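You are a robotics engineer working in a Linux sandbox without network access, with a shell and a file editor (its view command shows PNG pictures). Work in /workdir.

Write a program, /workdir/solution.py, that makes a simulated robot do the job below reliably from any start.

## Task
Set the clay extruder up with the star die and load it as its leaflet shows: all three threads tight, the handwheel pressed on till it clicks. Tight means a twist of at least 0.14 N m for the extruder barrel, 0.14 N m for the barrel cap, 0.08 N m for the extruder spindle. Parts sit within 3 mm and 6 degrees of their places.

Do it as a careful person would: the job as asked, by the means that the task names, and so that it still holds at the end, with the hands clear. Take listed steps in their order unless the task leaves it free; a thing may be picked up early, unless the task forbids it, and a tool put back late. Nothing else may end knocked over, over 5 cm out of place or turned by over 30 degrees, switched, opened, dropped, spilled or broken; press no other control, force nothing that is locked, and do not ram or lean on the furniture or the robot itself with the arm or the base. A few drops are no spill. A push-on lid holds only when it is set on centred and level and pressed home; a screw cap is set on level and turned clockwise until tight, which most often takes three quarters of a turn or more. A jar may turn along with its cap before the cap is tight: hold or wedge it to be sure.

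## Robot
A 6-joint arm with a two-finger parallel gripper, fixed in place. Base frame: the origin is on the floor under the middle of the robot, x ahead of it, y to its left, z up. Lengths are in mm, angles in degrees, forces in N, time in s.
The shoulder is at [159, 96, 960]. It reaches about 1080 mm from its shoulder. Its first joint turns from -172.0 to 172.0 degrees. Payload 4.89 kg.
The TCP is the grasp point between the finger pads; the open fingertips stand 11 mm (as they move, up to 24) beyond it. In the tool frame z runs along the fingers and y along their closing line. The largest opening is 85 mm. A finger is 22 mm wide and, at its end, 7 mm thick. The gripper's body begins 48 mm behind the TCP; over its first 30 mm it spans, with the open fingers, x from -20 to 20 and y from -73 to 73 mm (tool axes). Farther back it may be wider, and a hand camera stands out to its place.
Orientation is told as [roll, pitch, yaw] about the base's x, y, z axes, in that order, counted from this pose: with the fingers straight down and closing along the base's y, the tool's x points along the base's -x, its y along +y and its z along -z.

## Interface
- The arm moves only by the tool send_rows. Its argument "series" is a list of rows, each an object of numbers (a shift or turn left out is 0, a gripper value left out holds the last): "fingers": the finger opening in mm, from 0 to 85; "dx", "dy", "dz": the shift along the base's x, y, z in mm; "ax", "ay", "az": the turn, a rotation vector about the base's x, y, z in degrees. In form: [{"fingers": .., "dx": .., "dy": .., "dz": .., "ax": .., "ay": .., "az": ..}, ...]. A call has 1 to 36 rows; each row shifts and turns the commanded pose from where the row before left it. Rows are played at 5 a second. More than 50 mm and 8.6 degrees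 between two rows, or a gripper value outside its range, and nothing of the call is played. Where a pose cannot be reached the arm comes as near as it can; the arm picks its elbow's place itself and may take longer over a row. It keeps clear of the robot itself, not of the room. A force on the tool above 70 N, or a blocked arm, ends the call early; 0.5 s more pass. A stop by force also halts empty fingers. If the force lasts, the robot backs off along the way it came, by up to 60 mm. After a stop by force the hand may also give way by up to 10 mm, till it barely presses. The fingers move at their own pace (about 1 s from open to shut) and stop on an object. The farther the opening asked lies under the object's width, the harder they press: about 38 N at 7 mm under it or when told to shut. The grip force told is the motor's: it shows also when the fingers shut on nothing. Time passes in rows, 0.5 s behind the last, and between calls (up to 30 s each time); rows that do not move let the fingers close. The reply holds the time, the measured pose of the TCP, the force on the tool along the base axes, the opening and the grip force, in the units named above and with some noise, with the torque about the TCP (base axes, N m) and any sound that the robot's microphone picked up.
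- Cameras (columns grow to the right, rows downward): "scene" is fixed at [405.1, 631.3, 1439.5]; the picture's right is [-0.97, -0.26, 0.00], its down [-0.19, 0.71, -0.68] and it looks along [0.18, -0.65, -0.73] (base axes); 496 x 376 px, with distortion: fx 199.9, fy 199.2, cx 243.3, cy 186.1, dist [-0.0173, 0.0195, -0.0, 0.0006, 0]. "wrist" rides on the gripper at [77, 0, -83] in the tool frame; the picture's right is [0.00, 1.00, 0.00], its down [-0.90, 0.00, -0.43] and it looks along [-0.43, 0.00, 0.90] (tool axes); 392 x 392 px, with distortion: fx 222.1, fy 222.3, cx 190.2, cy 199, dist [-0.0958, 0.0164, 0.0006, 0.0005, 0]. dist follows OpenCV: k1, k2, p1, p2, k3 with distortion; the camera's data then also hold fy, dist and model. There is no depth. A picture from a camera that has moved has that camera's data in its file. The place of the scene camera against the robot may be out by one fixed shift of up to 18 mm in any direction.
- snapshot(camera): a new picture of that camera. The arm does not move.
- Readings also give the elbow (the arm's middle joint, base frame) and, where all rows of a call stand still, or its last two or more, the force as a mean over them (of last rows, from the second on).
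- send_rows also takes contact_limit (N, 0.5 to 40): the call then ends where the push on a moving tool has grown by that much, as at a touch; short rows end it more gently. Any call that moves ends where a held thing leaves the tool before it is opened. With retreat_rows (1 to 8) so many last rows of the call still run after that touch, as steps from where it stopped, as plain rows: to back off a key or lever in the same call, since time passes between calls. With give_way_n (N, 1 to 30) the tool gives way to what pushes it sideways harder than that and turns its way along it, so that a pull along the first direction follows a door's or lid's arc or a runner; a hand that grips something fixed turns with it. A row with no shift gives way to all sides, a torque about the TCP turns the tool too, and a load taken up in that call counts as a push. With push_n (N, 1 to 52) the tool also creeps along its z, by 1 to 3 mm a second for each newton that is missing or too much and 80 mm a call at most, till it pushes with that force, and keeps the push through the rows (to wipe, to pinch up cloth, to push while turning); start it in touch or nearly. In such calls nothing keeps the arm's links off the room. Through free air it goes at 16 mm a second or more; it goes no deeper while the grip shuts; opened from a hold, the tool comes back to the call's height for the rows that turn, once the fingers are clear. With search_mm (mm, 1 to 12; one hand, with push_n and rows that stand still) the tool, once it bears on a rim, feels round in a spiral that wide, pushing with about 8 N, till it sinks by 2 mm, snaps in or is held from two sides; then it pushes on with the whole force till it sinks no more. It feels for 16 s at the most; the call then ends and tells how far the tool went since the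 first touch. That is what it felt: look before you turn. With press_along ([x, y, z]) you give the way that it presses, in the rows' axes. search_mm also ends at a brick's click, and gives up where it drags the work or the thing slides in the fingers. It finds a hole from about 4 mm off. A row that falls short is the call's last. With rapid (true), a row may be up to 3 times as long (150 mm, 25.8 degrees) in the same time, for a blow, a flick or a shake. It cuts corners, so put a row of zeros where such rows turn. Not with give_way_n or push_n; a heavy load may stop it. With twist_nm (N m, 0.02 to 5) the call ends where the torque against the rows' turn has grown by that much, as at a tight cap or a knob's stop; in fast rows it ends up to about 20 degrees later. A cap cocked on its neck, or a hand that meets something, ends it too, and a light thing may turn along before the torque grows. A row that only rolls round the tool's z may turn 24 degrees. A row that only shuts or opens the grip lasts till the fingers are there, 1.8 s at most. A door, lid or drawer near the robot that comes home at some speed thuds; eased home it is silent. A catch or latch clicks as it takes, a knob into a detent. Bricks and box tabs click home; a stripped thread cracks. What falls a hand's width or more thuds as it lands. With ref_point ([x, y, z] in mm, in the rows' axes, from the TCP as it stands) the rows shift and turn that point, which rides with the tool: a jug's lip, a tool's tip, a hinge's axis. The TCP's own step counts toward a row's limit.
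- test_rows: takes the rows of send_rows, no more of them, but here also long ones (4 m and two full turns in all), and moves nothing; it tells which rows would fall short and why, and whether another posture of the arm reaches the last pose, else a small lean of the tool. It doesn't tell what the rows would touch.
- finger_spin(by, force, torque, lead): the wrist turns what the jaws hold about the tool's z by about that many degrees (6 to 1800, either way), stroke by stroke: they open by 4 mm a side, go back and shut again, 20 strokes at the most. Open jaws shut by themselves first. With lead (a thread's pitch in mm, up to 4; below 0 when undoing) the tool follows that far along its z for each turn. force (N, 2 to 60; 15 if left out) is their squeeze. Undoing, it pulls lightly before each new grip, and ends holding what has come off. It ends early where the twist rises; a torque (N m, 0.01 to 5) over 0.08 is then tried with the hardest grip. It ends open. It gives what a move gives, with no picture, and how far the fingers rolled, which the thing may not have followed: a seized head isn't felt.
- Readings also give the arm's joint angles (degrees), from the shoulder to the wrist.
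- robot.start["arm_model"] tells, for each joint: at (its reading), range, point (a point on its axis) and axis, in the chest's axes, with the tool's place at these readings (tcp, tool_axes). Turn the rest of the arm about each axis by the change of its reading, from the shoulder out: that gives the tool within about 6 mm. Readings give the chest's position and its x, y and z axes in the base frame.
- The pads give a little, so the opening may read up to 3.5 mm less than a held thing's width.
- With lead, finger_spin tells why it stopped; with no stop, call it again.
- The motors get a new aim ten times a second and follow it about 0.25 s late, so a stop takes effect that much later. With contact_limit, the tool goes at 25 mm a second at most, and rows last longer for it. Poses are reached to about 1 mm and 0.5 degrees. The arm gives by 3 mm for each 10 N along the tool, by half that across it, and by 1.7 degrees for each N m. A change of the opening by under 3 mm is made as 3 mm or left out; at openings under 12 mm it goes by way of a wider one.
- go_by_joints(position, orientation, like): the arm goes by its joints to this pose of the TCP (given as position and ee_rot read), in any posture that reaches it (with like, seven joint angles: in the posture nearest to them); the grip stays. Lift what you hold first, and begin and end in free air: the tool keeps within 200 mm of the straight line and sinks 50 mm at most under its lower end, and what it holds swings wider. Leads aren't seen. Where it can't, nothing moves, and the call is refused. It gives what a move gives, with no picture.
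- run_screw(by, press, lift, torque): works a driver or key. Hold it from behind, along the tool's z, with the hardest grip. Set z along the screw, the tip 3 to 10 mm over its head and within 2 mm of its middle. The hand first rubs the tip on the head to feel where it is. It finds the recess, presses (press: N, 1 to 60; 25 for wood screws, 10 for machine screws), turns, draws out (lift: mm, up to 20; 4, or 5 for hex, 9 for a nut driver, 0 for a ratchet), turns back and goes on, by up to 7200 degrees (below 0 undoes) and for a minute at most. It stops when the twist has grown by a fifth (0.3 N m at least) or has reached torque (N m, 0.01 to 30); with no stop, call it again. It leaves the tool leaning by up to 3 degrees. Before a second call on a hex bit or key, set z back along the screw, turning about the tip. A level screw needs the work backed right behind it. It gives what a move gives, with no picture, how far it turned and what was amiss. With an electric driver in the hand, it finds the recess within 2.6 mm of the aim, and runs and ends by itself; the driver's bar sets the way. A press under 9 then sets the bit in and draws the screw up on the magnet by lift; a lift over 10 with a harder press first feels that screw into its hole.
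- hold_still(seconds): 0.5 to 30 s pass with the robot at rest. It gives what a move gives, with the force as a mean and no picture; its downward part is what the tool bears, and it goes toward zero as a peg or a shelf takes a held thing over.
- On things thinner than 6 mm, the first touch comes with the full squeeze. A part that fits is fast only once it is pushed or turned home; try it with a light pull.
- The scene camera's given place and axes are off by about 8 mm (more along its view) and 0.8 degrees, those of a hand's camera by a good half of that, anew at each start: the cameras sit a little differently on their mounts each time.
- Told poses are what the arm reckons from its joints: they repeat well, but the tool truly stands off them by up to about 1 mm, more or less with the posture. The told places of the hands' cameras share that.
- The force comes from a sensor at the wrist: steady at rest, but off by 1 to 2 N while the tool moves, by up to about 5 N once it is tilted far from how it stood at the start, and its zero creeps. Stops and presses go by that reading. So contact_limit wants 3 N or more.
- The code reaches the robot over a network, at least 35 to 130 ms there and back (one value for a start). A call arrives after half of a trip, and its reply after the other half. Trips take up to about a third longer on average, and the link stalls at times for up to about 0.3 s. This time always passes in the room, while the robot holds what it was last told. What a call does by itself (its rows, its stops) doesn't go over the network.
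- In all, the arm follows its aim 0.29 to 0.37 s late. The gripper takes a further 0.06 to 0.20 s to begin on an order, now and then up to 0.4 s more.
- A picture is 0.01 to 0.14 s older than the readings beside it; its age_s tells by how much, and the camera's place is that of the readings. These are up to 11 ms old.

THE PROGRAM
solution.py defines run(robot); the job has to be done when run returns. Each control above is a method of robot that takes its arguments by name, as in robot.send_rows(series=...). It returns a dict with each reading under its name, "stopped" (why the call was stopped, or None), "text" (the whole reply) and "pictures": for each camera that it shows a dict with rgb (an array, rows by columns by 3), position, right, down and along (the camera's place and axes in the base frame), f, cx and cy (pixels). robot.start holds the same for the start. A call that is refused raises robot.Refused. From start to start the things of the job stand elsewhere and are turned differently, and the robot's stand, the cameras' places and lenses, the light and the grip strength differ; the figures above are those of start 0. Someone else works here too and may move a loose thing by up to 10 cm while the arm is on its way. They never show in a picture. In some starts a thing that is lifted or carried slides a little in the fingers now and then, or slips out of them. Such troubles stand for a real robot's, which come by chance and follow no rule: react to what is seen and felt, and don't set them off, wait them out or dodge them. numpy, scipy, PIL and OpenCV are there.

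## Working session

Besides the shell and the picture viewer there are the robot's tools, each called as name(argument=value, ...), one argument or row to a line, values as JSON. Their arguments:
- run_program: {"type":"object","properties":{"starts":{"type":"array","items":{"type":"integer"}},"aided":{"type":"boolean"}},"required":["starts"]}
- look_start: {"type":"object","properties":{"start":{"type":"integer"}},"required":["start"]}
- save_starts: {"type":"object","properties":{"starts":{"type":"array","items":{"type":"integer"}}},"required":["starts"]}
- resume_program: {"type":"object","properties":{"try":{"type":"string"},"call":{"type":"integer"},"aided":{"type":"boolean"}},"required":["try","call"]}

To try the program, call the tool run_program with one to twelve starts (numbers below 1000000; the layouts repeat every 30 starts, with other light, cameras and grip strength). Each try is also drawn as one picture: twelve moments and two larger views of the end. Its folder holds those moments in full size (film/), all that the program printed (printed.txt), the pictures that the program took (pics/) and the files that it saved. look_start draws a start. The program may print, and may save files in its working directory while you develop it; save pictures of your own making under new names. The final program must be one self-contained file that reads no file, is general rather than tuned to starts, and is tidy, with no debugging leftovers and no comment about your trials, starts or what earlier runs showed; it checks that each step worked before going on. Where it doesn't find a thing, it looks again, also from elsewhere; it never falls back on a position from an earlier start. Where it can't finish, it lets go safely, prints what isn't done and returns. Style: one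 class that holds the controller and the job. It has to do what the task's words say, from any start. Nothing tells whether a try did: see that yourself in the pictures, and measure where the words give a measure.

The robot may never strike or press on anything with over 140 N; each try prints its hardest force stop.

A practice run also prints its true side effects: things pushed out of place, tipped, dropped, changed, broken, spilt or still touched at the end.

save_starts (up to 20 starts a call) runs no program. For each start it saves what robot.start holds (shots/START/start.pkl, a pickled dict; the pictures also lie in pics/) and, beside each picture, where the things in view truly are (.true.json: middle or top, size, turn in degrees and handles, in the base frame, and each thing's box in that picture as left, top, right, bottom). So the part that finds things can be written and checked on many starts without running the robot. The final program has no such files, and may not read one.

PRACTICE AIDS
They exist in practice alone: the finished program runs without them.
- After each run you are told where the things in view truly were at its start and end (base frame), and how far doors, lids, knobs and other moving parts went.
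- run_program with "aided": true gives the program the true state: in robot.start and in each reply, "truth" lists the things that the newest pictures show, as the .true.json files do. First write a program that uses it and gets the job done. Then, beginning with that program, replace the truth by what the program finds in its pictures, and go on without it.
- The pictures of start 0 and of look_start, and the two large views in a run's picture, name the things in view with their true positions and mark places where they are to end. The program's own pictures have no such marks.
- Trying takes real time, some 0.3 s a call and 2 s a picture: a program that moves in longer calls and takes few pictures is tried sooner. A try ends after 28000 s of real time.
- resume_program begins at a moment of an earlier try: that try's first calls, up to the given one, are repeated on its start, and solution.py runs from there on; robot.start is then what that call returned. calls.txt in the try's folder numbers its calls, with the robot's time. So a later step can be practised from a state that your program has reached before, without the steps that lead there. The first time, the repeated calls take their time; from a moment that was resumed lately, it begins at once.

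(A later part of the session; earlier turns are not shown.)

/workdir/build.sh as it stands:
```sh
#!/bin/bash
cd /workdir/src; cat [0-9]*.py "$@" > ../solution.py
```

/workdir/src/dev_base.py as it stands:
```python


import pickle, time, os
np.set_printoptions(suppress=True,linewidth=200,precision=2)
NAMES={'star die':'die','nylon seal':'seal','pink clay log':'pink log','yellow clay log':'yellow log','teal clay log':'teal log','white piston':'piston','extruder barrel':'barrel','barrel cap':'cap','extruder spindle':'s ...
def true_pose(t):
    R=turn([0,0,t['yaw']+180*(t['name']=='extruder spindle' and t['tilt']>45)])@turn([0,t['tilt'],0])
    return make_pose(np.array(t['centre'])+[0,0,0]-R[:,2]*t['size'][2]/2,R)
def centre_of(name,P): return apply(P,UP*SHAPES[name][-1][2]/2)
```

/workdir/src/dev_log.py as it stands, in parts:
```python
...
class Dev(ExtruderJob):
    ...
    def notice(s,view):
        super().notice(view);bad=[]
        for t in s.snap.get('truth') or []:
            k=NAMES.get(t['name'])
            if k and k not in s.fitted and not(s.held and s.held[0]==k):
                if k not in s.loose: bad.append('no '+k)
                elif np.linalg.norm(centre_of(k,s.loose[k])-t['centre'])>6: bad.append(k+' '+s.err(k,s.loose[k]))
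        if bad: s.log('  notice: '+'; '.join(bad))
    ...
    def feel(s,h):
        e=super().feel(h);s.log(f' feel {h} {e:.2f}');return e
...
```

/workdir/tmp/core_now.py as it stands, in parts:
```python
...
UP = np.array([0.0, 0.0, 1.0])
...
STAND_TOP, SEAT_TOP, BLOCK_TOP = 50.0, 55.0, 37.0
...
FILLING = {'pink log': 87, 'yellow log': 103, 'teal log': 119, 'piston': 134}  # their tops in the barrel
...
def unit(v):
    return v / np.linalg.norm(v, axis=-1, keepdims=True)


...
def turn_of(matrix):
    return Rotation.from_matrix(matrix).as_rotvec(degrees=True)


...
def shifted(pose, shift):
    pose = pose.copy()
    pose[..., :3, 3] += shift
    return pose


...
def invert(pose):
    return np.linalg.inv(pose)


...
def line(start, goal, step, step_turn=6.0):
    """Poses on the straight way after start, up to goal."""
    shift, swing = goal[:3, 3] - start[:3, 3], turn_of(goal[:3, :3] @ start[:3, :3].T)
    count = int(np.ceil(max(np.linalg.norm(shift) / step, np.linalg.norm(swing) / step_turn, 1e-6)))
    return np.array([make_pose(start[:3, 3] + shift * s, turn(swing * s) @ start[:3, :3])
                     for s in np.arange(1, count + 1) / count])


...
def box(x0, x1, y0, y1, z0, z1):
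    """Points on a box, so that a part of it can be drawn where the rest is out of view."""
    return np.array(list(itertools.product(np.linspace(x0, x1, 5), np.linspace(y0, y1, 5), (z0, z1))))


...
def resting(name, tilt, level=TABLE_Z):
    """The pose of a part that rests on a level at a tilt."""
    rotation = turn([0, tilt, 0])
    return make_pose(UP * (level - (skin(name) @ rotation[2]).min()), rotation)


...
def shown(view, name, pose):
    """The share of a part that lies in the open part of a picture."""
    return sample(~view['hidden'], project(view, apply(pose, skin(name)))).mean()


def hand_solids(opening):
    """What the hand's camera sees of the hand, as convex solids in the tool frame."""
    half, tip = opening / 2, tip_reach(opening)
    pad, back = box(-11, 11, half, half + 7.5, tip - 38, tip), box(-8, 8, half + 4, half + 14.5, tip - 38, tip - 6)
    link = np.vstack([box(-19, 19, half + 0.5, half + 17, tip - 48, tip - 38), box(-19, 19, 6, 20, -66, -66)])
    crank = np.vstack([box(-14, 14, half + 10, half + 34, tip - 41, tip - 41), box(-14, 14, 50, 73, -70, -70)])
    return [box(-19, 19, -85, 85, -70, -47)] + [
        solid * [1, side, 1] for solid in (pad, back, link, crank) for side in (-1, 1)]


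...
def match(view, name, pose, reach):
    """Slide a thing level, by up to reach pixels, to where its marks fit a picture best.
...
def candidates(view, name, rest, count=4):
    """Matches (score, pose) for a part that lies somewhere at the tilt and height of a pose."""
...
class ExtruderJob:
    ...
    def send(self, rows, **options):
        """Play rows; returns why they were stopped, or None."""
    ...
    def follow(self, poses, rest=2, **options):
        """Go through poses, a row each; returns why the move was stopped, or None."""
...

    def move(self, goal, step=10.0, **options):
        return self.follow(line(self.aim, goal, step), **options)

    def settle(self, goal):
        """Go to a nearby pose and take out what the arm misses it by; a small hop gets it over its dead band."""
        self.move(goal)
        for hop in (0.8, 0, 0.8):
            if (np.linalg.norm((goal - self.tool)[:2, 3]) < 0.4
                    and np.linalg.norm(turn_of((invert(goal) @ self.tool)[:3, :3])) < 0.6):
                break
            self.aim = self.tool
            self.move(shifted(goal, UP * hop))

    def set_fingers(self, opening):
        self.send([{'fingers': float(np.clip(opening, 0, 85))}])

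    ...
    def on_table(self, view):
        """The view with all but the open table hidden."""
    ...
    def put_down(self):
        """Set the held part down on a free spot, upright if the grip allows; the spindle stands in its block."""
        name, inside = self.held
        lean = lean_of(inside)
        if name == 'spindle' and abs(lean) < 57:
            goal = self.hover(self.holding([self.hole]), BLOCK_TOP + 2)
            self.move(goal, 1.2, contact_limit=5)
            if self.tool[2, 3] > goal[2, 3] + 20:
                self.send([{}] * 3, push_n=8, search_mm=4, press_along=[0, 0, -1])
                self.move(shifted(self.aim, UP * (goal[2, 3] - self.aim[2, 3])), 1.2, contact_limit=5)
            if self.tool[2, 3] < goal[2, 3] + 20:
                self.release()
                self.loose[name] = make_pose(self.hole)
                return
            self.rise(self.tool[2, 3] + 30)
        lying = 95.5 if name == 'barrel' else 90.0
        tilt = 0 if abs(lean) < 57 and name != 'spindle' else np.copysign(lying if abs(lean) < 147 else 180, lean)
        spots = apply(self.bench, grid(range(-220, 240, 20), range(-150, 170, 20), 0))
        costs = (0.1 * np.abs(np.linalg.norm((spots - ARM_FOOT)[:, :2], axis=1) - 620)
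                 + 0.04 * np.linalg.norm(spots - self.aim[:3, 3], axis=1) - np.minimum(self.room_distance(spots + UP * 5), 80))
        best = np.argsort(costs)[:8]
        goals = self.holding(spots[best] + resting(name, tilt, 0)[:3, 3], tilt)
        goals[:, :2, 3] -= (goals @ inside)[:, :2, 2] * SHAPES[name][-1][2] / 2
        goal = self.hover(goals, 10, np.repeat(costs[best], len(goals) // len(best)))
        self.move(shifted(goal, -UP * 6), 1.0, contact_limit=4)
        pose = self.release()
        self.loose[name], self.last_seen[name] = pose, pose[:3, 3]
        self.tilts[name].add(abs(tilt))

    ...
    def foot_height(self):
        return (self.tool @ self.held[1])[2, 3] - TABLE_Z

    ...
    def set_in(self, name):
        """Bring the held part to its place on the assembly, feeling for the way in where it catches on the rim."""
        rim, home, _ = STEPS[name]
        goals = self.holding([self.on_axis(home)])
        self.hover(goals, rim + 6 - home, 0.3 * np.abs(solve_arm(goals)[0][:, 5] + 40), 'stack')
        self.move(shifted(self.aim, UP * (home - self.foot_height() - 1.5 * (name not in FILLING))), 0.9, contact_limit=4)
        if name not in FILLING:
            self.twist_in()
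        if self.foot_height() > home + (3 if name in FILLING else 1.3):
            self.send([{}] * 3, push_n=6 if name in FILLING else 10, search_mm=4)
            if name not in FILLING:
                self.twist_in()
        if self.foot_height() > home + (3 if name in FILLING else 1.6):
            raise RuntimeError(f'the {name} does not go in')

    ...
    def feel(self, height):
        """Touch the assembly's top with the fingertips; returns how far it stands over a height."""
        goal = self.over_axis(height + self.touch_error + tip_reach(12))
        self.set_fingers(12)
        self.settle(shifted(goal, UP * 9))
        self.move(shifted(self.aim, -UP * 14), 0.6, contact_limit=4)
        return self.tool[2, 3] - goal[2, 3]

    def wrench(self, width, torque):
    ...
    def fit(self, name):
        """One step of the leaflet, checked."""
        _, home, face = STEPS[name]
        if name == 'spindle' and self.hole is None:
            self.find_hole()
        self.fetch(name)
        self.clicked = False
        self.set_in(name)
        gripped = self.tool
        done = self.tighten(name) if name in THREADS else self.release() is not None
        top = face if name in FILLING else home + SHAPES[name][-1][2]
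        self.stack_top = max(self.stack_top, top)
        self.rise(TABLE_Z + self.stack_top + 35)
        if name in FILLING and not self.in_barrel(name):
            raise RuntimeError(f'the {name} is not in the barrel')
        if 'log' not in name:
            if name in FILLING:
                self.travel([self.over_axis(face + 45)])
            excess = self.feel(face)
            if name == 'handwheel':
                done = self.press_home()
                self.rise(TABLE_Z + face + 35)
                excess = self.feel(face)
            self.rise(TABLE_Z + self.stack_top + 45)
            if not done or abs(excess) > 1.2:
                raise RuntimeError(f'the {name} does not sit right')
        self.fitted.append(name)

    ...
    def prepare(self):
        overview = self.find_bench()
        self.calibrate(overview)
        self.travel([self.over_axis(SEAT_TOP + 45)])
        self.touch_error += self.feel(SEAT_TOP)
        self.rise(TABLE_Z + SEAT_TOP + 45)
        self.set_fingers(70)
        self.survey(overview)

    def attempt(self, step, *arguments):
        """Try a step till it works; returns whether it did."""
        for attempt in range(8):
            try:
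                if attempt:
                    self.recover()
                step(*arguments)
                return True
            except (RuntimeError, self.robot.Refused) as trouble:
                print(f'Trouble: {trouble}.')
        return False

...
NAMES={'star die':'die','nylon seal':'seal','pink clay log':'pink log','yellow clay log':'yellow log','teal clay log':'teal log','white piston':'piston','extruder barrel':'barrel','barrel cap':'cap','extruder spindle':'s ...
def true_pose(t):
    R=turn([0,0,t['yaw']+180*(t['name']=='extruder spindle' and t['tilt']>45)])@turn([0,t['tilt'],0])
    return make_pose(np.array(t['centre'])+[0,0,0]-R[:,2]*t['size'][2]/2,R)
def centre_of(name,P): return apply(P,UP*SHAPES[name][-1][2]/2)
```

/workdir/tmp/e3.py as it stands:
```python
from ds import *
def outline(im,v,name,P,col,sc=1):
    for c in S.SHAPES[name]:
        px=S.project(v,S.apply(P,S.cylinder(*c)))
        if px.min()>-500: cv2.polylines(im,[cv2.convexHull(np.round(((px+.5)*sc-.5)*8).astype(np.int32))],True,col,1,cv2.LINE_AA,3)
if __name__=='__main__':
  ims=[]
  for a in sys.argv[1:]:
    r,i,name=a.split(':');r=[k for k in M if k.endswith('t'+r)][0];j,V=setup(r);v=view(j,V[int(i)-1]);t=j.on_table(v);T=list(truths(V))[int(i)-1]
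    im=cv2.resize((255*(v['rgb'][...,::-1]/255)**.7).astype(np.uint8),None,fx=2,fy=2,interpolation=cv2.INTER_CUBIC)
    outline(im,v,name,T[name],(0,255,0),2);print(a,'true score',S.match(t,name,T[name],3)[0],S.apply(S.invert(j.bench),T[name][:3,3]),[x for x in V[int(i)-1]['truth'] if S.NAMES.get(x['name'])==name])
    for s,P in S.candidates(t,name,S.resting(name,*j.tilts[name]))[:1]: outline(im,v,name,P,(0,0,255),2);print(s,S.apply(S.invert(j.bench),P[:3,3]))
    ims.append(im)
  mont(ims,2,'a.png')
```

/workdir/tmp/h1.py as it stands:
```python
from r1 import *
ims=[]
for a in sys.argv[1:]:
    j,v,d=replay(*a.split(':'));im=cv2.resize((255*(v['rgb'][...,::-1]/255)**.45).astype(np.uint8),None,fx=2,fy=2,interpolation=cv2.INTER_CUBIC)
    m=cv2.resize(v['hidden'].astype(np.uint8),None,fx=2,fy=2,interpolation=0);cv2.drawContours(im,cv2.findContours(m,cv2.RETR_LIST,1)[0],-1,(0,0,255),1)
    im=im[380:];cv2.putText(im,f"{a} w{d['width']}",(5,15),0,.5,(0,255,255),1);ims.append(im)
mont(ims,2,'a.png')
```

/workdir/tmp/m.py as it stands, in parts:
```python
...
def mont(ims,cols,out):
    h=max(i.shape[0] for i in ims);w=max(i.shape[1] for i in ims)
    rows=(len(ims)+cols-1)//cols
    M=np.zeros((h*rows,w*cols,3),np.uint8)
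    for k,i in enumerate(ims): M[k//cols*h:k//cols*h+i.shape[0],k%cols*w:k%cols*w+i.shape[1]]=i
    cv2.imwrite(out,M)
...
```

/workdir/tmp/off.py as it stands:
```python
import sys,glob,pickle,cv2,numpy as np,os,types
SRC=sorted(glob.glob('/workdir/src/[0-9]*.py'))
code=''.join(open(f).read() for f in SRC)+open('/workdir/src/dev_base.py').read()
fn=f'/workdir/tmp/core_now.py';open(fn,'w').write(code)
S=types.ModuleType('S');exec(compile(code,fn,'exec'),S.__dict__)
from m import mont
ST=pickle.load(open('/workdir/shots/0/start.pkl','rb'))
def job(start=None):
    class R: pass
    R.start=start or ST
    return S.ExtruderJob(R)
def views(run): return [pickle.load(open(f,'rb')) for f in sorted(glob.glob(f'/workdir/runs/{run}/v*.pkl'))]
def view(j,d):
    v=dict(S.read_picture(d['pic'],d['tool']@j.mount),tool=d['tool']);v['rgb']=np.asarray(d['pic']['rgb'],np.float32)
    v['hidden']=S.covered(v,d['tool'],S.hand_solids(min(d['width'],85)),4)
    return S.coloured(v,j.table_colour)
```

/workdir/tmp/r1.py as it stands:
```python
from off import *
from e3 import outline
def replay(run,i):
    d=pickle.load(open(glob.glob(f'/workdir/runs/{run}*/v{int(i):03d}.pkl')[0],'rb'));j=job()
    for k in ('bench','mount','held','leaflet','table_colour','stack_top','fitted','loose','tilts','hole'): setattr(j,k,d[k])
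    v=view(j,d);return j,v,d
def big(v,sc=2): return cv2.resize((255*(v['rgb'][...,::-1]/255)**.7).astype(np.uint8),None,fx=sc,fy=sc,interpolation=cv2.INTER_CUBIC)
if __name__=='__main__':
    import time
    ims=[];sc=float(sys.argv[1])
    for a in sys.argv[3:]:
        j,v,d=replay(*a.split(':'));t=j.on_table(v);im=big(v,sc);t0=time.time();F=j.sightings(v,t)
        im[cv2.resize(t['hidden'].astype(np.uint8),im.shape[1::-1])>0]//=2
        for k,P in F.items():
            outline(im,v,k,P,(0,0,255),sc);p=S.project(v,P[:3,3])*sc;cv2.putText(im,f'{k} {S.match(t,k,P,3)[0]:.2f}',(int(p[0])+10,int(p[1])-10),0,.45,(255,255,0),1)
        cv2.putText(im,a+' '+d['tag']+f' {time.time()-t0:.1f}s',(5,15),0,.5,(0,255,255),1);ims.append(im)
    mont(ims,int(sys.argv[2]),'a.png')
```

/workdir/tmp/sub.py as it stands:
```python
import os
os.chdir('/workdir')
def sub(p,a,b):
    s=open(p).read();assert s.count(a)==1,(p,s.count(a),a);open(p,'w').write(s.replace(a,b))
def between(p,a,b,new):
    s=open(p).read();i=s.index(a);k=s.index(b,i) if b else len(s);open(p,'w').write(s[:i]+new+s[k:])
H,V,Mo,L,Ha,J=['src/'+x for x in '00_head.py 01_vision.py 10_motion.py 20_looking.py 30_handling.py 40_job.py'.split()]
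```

View /workdir/tmp/a.png

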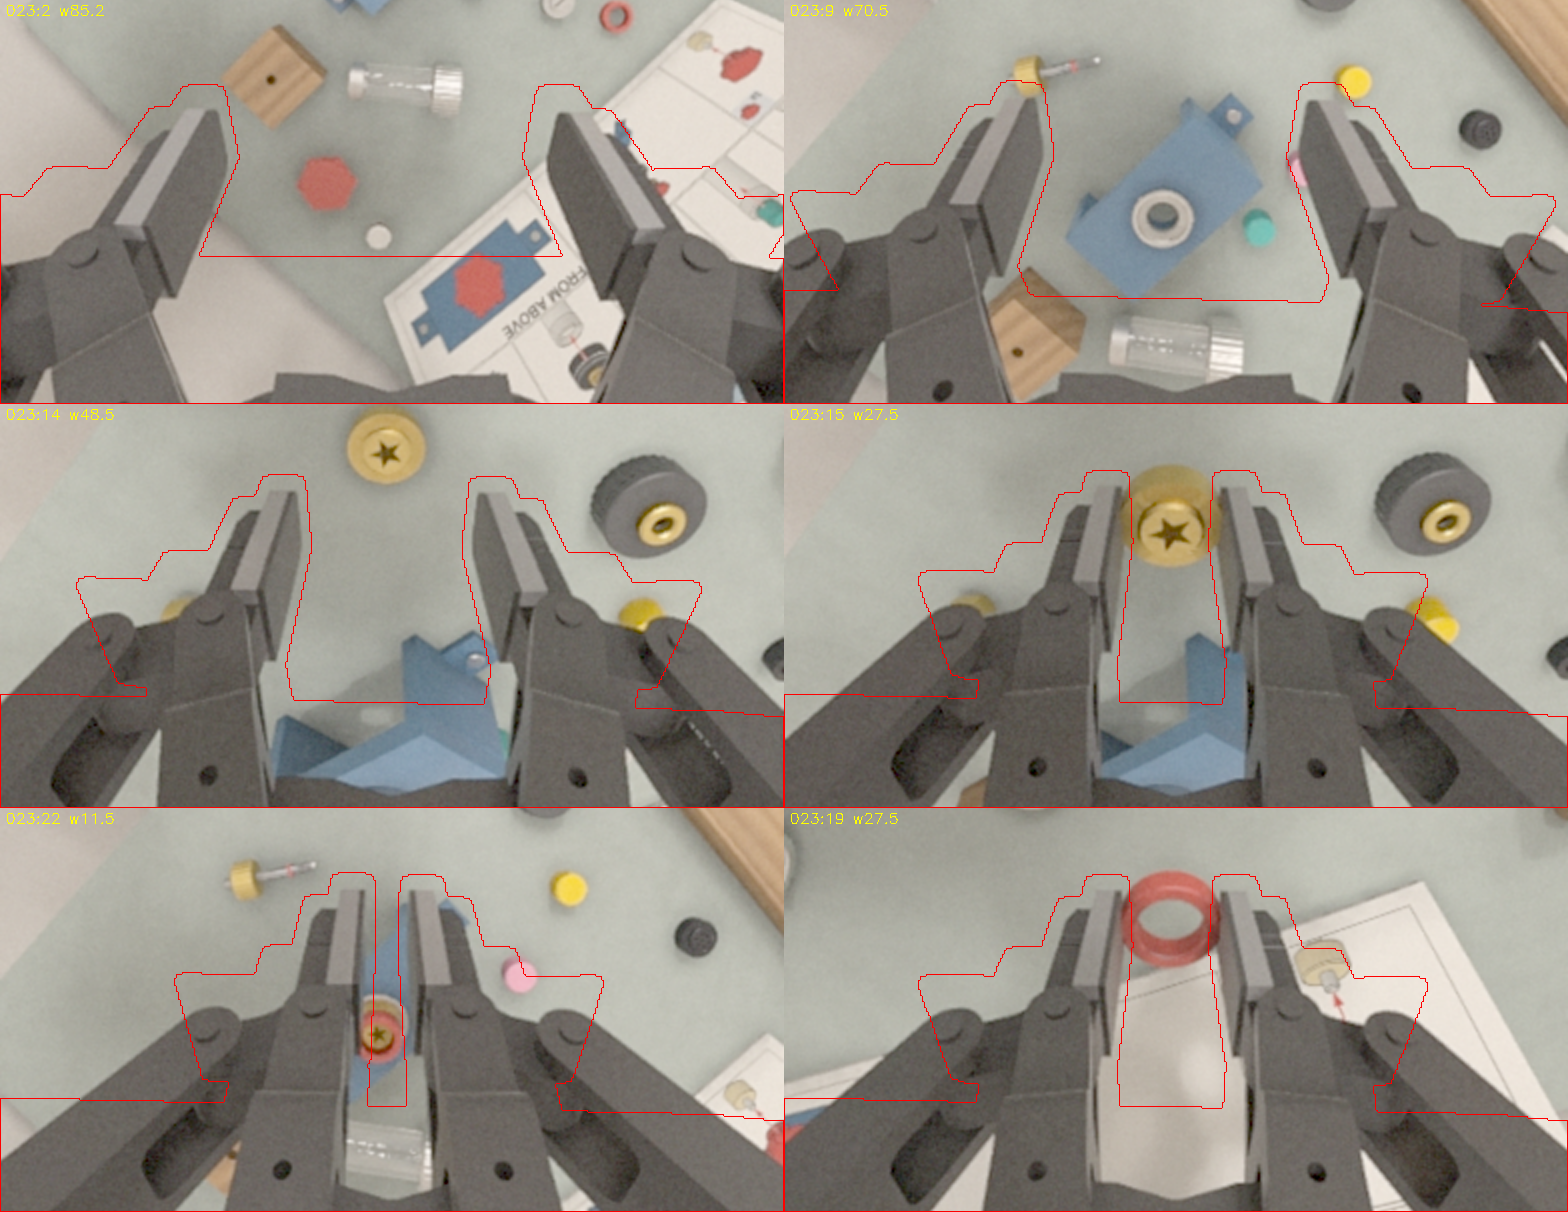

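```bash
cd /workdir && python - <<'E'
import sys;sys.path.insert(0,'/workdir/tmp')
from sub import *
between(V,"    link = np.vstack([box(-19","    return [box(-19","""    link = np.vstack([box(-19, 19, half + 0.5, half + 17, tip - 48, tip - 43), box(-19, 19, 6, 20, -66, -66)])
    knuckle, pivot = box(-14, 14, half + 10, half + 34, tip - 45, tip - 45), box(-14, 14, 30, 75, -70, -70)
    crank = np.vstack(np.linspace(knuckle, pivot, 6))
""")
sub(V,"box(-19, 19, -85, 85, -70, -47)","box(-19, 19, -60, 60, -70, -54)")
between(Mo,"    def settle(","    def set_fingers(",'''    def settle(self, goal):
        """Go to a nearby pose in free air and take out what the arm misses it by."""
        self.move(goal)
        for _ in range(2):
            miss = (goal - self.tool)[:3, 3] * [1, 1, 0.5]
            if np.linalg.norm(miss) < 0.7 and np.linalg.norm(turn_of((invert(goal) @ self.tool)[:3, :3])) < 0.7:
                break
            self.aim = shifted(self.tool, 0.3 * unit(miss + 1e-9))
            self.move(goal)

''')
sub(Mo,'''    def move(self, goal, step=10.0, **options):
        return self.follow(line(self.aim, goal, step), **options)
''','''    def move(self, goal, step=10.0, **options):
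        return self.follow(line(self.aim, goal, step), **options)

    def lower(self, depth, step, force):
        """Go straight down, by that much or till the tool touches."""
        start = self.aim
        if self.move(shifted(start, -UP * depth), step, contact_limit=force):
            self.aim = shifted(start, UP * (self.tool - start)[2, 3])
''')
sub(J,"self.move(shifted(self.aim, UP * (home - self.foot_height() - 1.5 * (name not in FILLING))), 0.9, contact_limit=4)","self.lower(self.foot_height() - home + 1.5 * (name not in FILLING), 0.9, 4)")
sub(J,"""        self.settle(shifted(goal, UP * 9))
        self.move(shifted(self.aim, -UP * 14), 0.6, contact_limit=4)
""","""        self.settle(shifted(goal, UP * 9))
        self.lower(14, 0.8, 4)
        self.send([{}] * 4, push_n=6)
""")
sub(J,"abs(excess) > 1.2","abs(excess) > 2.0")
sub(J,"self.touch_error += self.feel(SEAT_TOP)","self.touch_error += self.feel(SEAT_TOP + 1)")
sub(J,"for attempt in range(8)","for attempt in range(4)")
sub(Ha,"        self.move(shifted(goal, -UP * 6), 1.0, contact_limit=4)","        self.lower(16, 1.0, 4)")
E
sed -i "s/^            if k and k not in s.fitted and/            if k and k not in s.fitted and 1 and/" src/dev_log.py
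cd tmp; python h1.py 023:2 023:9 023:14 023:22; cd ..; ./build.sh dev_base.py dev_log.py
```

```text
(no output)
```

View /workdir/tmp/a.png

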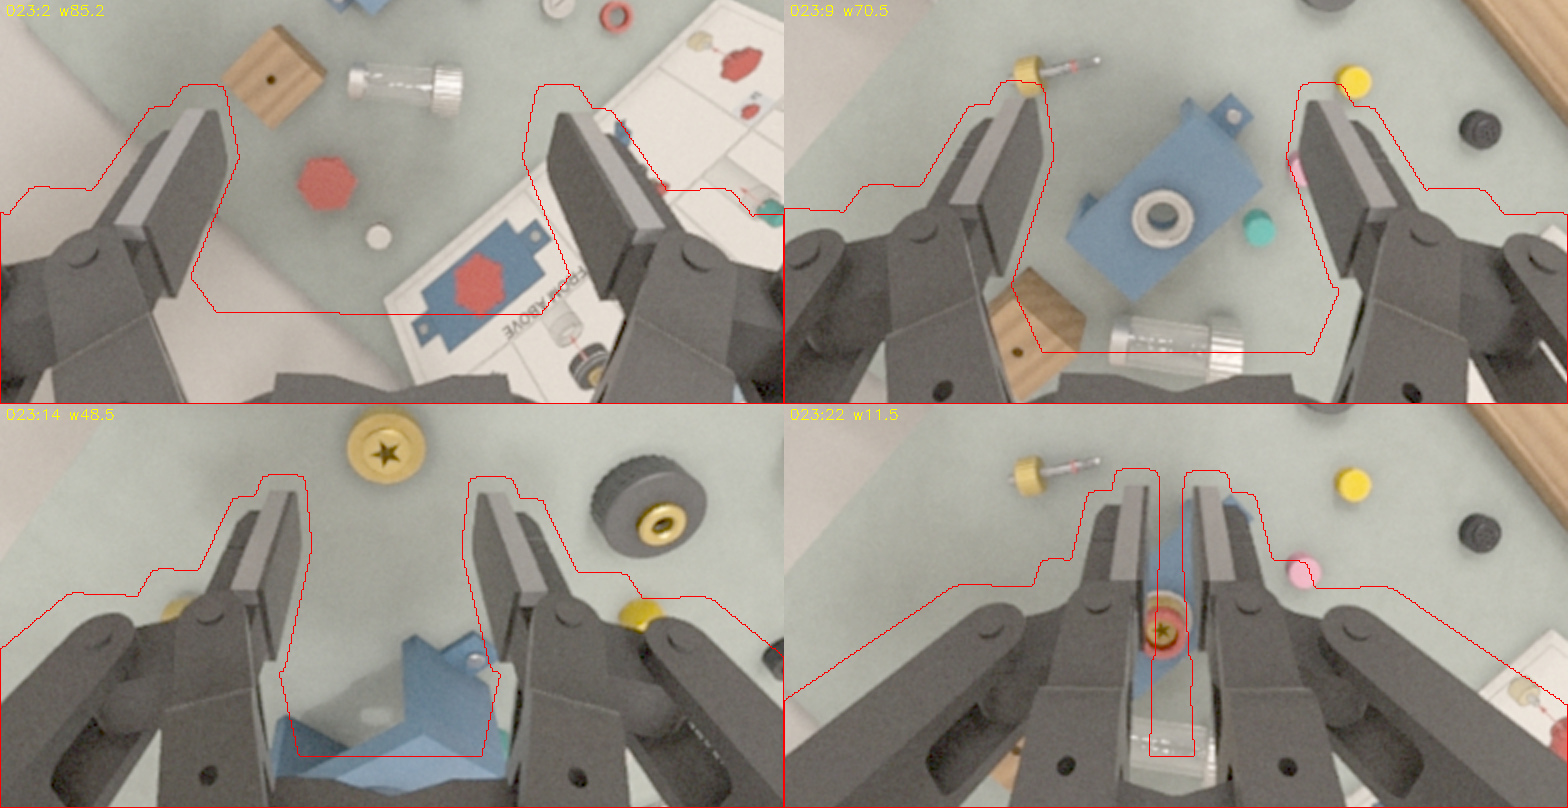

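run_program(
  starts=[30,35,38],
  aided=true,
)

```text
start 30: the program ran to its end; ended at 678 s after 279 calls; force stops 0; side effects: none; picture: runs/024_start30/film.png
truly, at the start (base frame, mm): star die middle [530.0, 135.0, 746.0], turned 60.0 degrees; nylon seal middle [760.0, 329.0, 744.0], turned 124.0 degrees; pink clay log middle [687.0, 229.0, 748.0], turned 117.0 degrees; yellow clay log middle [626.0, 260.0, 748.0], turned -90.0 degrees; teal clay log middle [731.0, 199.0, 748.0], turned -142.0 degrees; white piston middle [962.0, 121.0, 747.0], turned -86.0 degrees; extruder barrel middle [818.0, 141.0, 760.0], turned -94.0 degrees; barrel cap middle [558.0, 240.0, 750.0], turned 177.0 degrees; extruder spindle middle [619.0, 60.0, 753.0], turned 103.0 degrees; red handwheel middle [909.0, 75.0, 750.0], turned 156.0 degrees; green lid middle [405.0, 234.0, 746.0], turned -45.0 degrees; red lid middle [354.0, 286.0, 746.0], turned -45.0 degrees; hair die middle [663.0, 359.0, 746.0], turned -45.0 degrees; ribbon die middle [747.0, 274.0, 746.0], turned -45.0 degrees; clay tub strip middle [355.0, 390.0, 755.0], turned -45.0 degrees; purple lid middle [302.0, 337.0, 746.0], turned -45.0 degrees
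truly, at the end (base frame, mm): star die middle [699.0, 132.0, 799.0], turned -23.0 degrees; nylon seal middle [699.0, 133.0, 807.0], turned 70.0 degrees; pink clay log middle [687.0, 229.0, 748.0], turned 117.0 degrees; yellow clay log middle [626.0, 260.0, 748.0], turned -90.0 degrees; teal clay log middle [731.0, 199.0, 748.0], turned -142.0 degrees; white piston middle [962.0, 121.0, 747.0], turned -86.0 degrees; extruder barrel middle [676.0, -58.0, 785.0], turned 150.0 degrees; barrel cap middle [558.0, 240.0, 750.0], turned 177.0 degrees; extruder spindle middle [619.0, 60.0, 753.0], turned 103.0 degrees; red handwheel middle [909.0, 75.0, 750.0], turned 156.0 degrees; spindle block middle [811.0, 33.0, 758.0], turned -45.0 degrees; extruder leaflet middle [955.0, 344.0, 873.0], turned -46.0 degrees; ribbon die middle [747.0, 274.0, 746.0], turned -45.0 degrees; hair die middle [663.0, 359.0, 746.0], turned -45.0 degrees
Trouble: the barrel is nowhere to be seen.
Trouble: the barrel is nowhere to be seen.
Trouble: the barrel is nowhere to be seen.
Trouble: the barrel is nowhere to be seen.
Not done: fitting the barrel, the pink log, the yellow log, the teal log, the piston, the cap, the spindle, the handwheel.
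real 681s calls 279

start 35: the program ran to its end; ended at 654 s after 279 calls; force stops 0; side effects: none; picture: runs/024_start35/film.png
truly, at the start (base frame, mm): star die middle [664.0, 27.0, 746.0], turned -63.0 degrees; nylon seal middle [892.0, 120.0, 744.0], turned 157.0 degrees; pink clay log middle [584.0, 194.0, 748.0], turned 29.0 degrees; yellow clay log middle [610.0, 57.0, 748.0], turned -156.0 degrees; teal clay log middle [519.0, 143.0, 748.0], turned -156.0 degrees; white piston middle [460.0, 170.0, 747.0], turned -166.0 degrees; extruder barrel middle [761.0, -74.0, 760.0], turned 163.0 degrees; barrel cap middle [831.0, 145.0, 750.0], turned -127.0 degrees; extruder spindle middle [758.0, 173.0, 753.0], turned -173.0 degrees; red handwheel middle [640.0, 251.0, 750.0], turned 6.0 degrees
truly, at the end (base frame, mm): star die middle [698.0, 133.0, 799.0], turned -138.0 degrees; nylon seal middle [698.0, 133.0, 807.0], turned 124.0 degrees; pink clay log middle [584.0, 194.0, 748.0], turned 29.0 degrees; yellow clay log middle [610.0, 57.0, 748.0], turned -156.0 degrees; teal clay log middle [519.0, 143.0, 748.0], turned -156.0 degrees; white piston middle [460.0, 170.0, 747.0], turned -166.0 degrees; extruder barrel middle [649.0, -30.0, 785.0], turned 16.0 degrees; barrel cap middle [831.0, 145.0, 750.0], turned -127.0 degrees; extruder spindle middle [758.0, 173.0, 753.0], turned -173.0 degrees; red handwheel middle [640.0, 251.0, 750.0], turned 6.0 degrees; extruder leaflet middle [946.0, 285.0, 873.0], turned -46.0 degrees; spindle block middle [811.0, 34.0, 758.0], turned -45.0 degrees; ribbon die middle [747.0, 274.0, 746.0], turned -45.0 degrees; hair die middle [662.0, 359.0, 746.0], turned -45.0 degrees
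Trouble: the barrel is nowhere to be seen.
Trouble: the barrel is nowhere to be seen.
Trouble: the barrel is nowhere to be seen.
Trouble: the barrel is nowhere to be seen.
Not done: fitting the barrel, the pink log, the yellow log, the teal log, the piston, the cap, the spindle, the handwheel.
real 665s calls 279

start 38: the program ran to its end; ended at 692 s after 272 calls; force stops 0; side effects: press spindle is still touched; picture: runs/024_start38/film.png
truly, at the start (base frame, mm): star die middle [677.0, 243.0, 746.0], turned 143.0 degrees; pink clay log middle [783.0, -123.0, 748.0], turned 45.0 degrees; yellow clay log middle [610.0, 63.0, 748.0], turned -173.0 degrees; teal clay log middle [778.0, -51.0, 748.0], turned -57.0 degrees; white piston middle [736.0, -78.0, 747.0], turned -140.0 degrees; extruder barrel middle [626.0, 150.0, 760.0], turned -93.0 degrees; barrel cap middle [808.0, 11.0, 750.0], turned 118.0 degrees; extruder spindle middle [726.0, 87.0, 753.0], turned -4.0 degrees; red handwheel middle [776.0, 220.0, 750.0], turned 18.0 degrees; clay tub strip middle [461.0, 355.0, 755.0], turned -45.0 degrees; blue lid middle [356.0, 354.0, 746.0], turned -45.0 degrees; purple lid middle [408.0, 302.0, 746.0], turned -45.0 degrees; red lid middle [460.0, 250.0, 746.0], turned -45.0 degrees; tea towel middle [445.0, 589.0, 756.0], its own corners [[422.0, 620.0, 741.0], [422.0, 485.0, 757.0], [490.0, 500.0, 741.0], [433.0, 696.0, 742.0]], 29% lying open; green lid middle [511.0, 199.0, 746.0], turned -45.0 degrees; wooden tray middle [652.0, 412.0, 752.0], turned -45.0 degrees
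truly, at the end (base frame, mm): nylon seal middle [804.0, 97.0, 807.0], turned 105.0 degrees; pink clay log middle [804.0, 97.0, 819.0], turned 96.0 degrees; yellow clay log middle [804.0, 97.0, 835.0], turned -141.0 degrees; teal clay log middle [804.0, 97.0, 851.0], turned 0.0 degrees; extruder barrel middle [804.0, 97.0, 835.0], turned -151.0 degrees; barrel cap middle [804.0, 97.0, 880.0], turned 98.0 degrees; extruder spindle middle [725.0, 87.0, 1112.0], turned -68.0 degrees; red handwheel middle [776.0, 220.0, 750.0], turned 18.0 degrees; spindle block middle [917.0, -2.0, 758.0], turned -45.0 degrees; ribbon die middle [853.0, 238.0, 746.0], turned -45.0 degrees; green lid middle [511.0, 199.0, 746.0], turned -45.0 degrees
Trouble: there is no free way for the arm.
Trouble: there is no free way for the arm.
Trouble: there is no free way for the arm.
Trouble: there is no free way for the arm.
Trouble: there is no free way for the arm.
Trouble: there is no free way for the arm.
Trouble: there is no free way for the arm.
Trouble: there is no free way for the arm.
Not done: fitting the spindle, the handwheel.
real 701s calls 272
```

```bash
cd /workdir; grep -v "^   #\|^  view" runs/024_start38/log.txt | cut -c1-160 | head -120; for s in 30 35; do echo; grep -v "^   #" runs/024_start$s/log.txt | grep -A16 "fit ('barrel" | head -18| cut -c1-160; grep "feel\|calib \|survey t" runs/024_start$s/log.txt; done
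```

```text
== prepare () #0 t0 real 0
 calib [-3.55 -2.65 -3.69] [ 0.44  0.02 -0.9 ] block [150.    9.7  18. ]
 feel 56.0 -0.20
  notice: no pink log
  notice: no pink log
  notice: no die
 survey touch -0.20 leaflet 205 -10 missing set()
== fit ('die',) #31 t61 real 63
  notice: no piston
 located die at [-192.   14.    6.] err[ 0.6 -0.4  0.5] ang0
  notice: no piston
 grip die (28, 7, 3) lean 0 in [ 0.21 -0.   27.3 ] w 27.6
 lifted die err[ 0.6  0.4 -0.2] ang0
 hover die err[0.5 0.  0.2] ang0
 set in die foot 52.9
 feel 66 -0.30
== fit ('seal',) #55 t117 real 117
 located seal at [224. -64.   4.] err[ 0.2 -0.3  0.5] ang0
 grip seal (28, 6, 2.5) lean 0 in [ 0.33 -0.   26.2 ] w 28.0
 lifted seal err[0.2 0.4 0.4] ang0
 hover seal err[-0.2  0.2 -0.5] ang0
 set in seal foot 62.3
 feel 72 0.10
== fit ('barrel',) #81 t172 real 175
 located barrel at [-164.  -88.   21.] err[-0.2  0.6  0.9] ang1
 grip barrel (31, 60, 43) lean 51 in [39.41 -0.   44.78] w 30.8
 lifted barrel err[-0.3  0.8  0.6] ang1
 hover barrel err[-0.3 -0.4 -0.3] ang0
  notice: no barrel
  notice: no yellow log
  notice: no barrel
 located barrel at [-139. -105.   45.] err[-0.4 -0.1  0. ] ang0
 grip barrel (31, 75, 58) lean 0 in [ 0.39 -0.   82.6 ] w 31.6
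 lifted barrel err[ 0.2 -0.4 -0.5] ang0
 hover barrel err[-0.3  0.3  0.2] ang0
 set in barrel foot 54.5
 wrench True
 feel 140 0.30
== fit ('pink log',) #137 t368 real 358
 located pink log at [ 141. -171.    8.] err[-0.1 -0.2  0. ] ang0
 grip pink log (21.2, 13, 9) lean -0 in [-0.33  0.   33.6 ] w 21.1
 lifted pink log err[-0.1  0.  -0.5] ang0
 hover pink log err[ 0.5  0.3 -0. ] ang0
 set in pink log foot 132.9
== fit ('yellow log',) #157 t404 real 388
 located yellow log at [-113. -161.    8.] err[-0.   0.1  0. ] ang0
 grip yellow log (21.2, 13, 9) lean 0 in [-0.24  0.   34.  ] w 21.1
 lifted yellow log err[-0.3 -0.5 -0.1] ang0
 hover yellow log err[ 0.7 -0.1 -0.1] ang0
 set in yellow log foot 132.5
== fit ('teal log',) #176 t438 real 417
 located teal log at [  86. -124.    8.] err[-0.5 -0.4  0. ] ang0
 grip teal log (21.2, 13, 9) lean -0 in [-0.49  0.   33.9 ] w 21.1
 lifted teal log err[0.2 0.2 0.2] ang0
 hover teal log err[-0.4 -0.1 -0.1] ang0
 set in teal log foot 133.1
== fit ('piston',) #195 t471 real 448
 located piston at [  75. -172.    7.] err[-0.3  0.2  0. ] ang0
 grip piston (22, 11, 7.5) lean -0 in [-0.12  0.   32.8 ] w 21.6
 lifted piston err[ 0.1  0.3 -0.5] ang0
 hover piston err[-0.5 -0.3  0.2] ang0
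 set in piston foot 134.2
 feel 140 0.20
== fit ('cap',) #220 t515 real 488
 located cap at [ 64. -58.  10.] err[ 0.  -0.5  0. ] ang0
 grip cap (41, 10, 4) lean -0 in [-0.64  0.   27.  ] w 41.6
 lifted cap err[ 0.1 -0.5 -0.4] ang0
 hover cap err[-0.5 -0.6  0.4] ang0
 set in cap foot 134.6
 wrench True
 feel 150 0.10
== fit ('spindle',) #252 t653 real 672
 located spindle at [-48. -62.  13.] err[-0.4 -0.   0. ] ang0
  notice: no ribbon die
 grip spindle (26, 46.5, 40) lean -45 in [-26.25  -0.    47.17] w 26.0
 lifted spindle err[-0.3  0.1 -0.4] ang65
!! #265 ('spindle',) there is no free way for the arm
== withdraw () #268 t683 real 695
!! #269 () there is no free way for the arm

== fit ('barrel',) #82 t176 real 181
  view 21 #85 locate barrel
 located barrel at [78. 92. 21.] err[0.5 0.3 0.9] ang1
  view 22 #88 pick barrel
 grip barrel (31, 75, 58) lean 51 in [52.29  0.   54.15] w 31.5
  view 23 #93 lifted barrel
 lifted barrel err[0.4 0.3 0.5] ang6
  view 24 #96 hover barrel
 hover barrel err[ 0.1 -0.7 -0.1] ang0
  view 25 #101 locate barrel
  notice: no barrel
  view 26 #103 locate barrel
  notice: no barrel; hair die err[  11.8 -417.6    0.5] ang0
  view 27 #105 locate barrel
  view 28 #107 locate barrel
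  notice: no barrel
  view 29 #109 locate barrel
--
 calib [-1.9  -1.75  4.39] [-0.02 -0.02 -0.3 ] block [149.7  10.7  18. ]
 feel 56.0 -0.40
 survey touch -0.40 leaflet 238 -0 missing set()
 feel 66 -0.20
 feel 72 0.00

== fit ('barrel',) #84 t176 real 179
  view 21 #87 locate barrel
 located barrel at [ 190. -102.   21.] err[0.1 0.5 0.9] ang1
  view 22 #90 pick barrel
  notice: no barrel; ribbon die err[ -12.6 -338.8    0.5] ang0
 grip barrel (31, 60, 43) lean -51 in [-39.86  -0.    45.23] w 30.8
  view 23 #97 lifted barrel
 lifted barrel err[-0.1 -0.3  1. ] ang8
  view 24 #100 hover barrel
 hover barrel err[ 0.1 -0.2 -0.1] ang1
  view 25 #105 locate barrel
  notice: no barrel; no ribbon die; hair die err[ -12.7 -388.9    0.5] ang0
  view 26 #107 locate barrel
  notice: no ribbon die
  view 27 #109 locate barrel
  notice: no barrel; no ribbon die; hair die err[ -12.3 -389.     0.5] ang0
  view 28 #111 locate barrel
--
 calib [-0.13  4.07  4.24] [ 0.41  0.38 -0.12] block [149.7   9.7  18. ]
 feel 56.0 -0.40
 survey touch -0.40 leaflet 187 -2 missing set()
 feel 66 0.00
 feel 72 0.20
```

```bash
cd /workdir/tmp; cat > r2.py <<'E'
from r1 import *
ims=[];name=[k for k in S.SHAPES if k.startswith(sys.argv[1])][0];keys=sys.argv[2].split(',')
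for a in sys.argv[3:]:
    j,v,d=replay(*a.split(':'));t=j.on_table(v);im=big(v,1);T=[S.true_pose(x) for x in d['truth'] if S.NAMES.get(x['name'])==name]
    if T: outline(im,v,name,T[0],(0,255,0),1);print(a,'true',round(S.match(t,name,T[0],3)[0],2),'shown',S.shown(t,name,T[0]).round(2),[(tl,round(s,2),np.linalg.norm(S.centre_of(name,P)-S.centre_of(name,T[0])).round(1)) for tl in j.tilts[name] for s,P in S.candidates(t,name,S.resting(name,tl))])
    ims+=[big(v,1),im]+[(np.clip(t['maps'][k] if k!='edge' else np.linalg.norm(t['maps'][k],axis=2),0,1)*255).astype(np.uint8)[...,None].repeat(3,2) for k in keys]
mont(ims,2+len(keys),'a.png')
E
python r2.py barrel grey,edge 024_start30:25 024_start30:26 024_start35:25 024_start35:22;  grep -v "^   #" ../runs/024_start38/log.txt | grep -A16 "fit ('barrel" | grep view
```

```text
024_start30:25 true 0.62 shown 1.0 []
024_start30:26 true 0.68 shown 1.0 []
024_start35:25 true 0.6 shown 1.0 []
024_start35:22 true 0.44 shown 0.7 [(95.5, 0.21, np.float64(42.8))]
  view 21 #84 locate barrel
  view 22 #87 pick barrel
  view 23 #92 lifted barrel
  view 24 #95 hover barrel
  view 25 #100 locate barrel
  view 26 #102 locate barrel
  view 27 #104 locate barrel
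  view 28 #106 locate barrel
  view 29 #108 locate barrel
```

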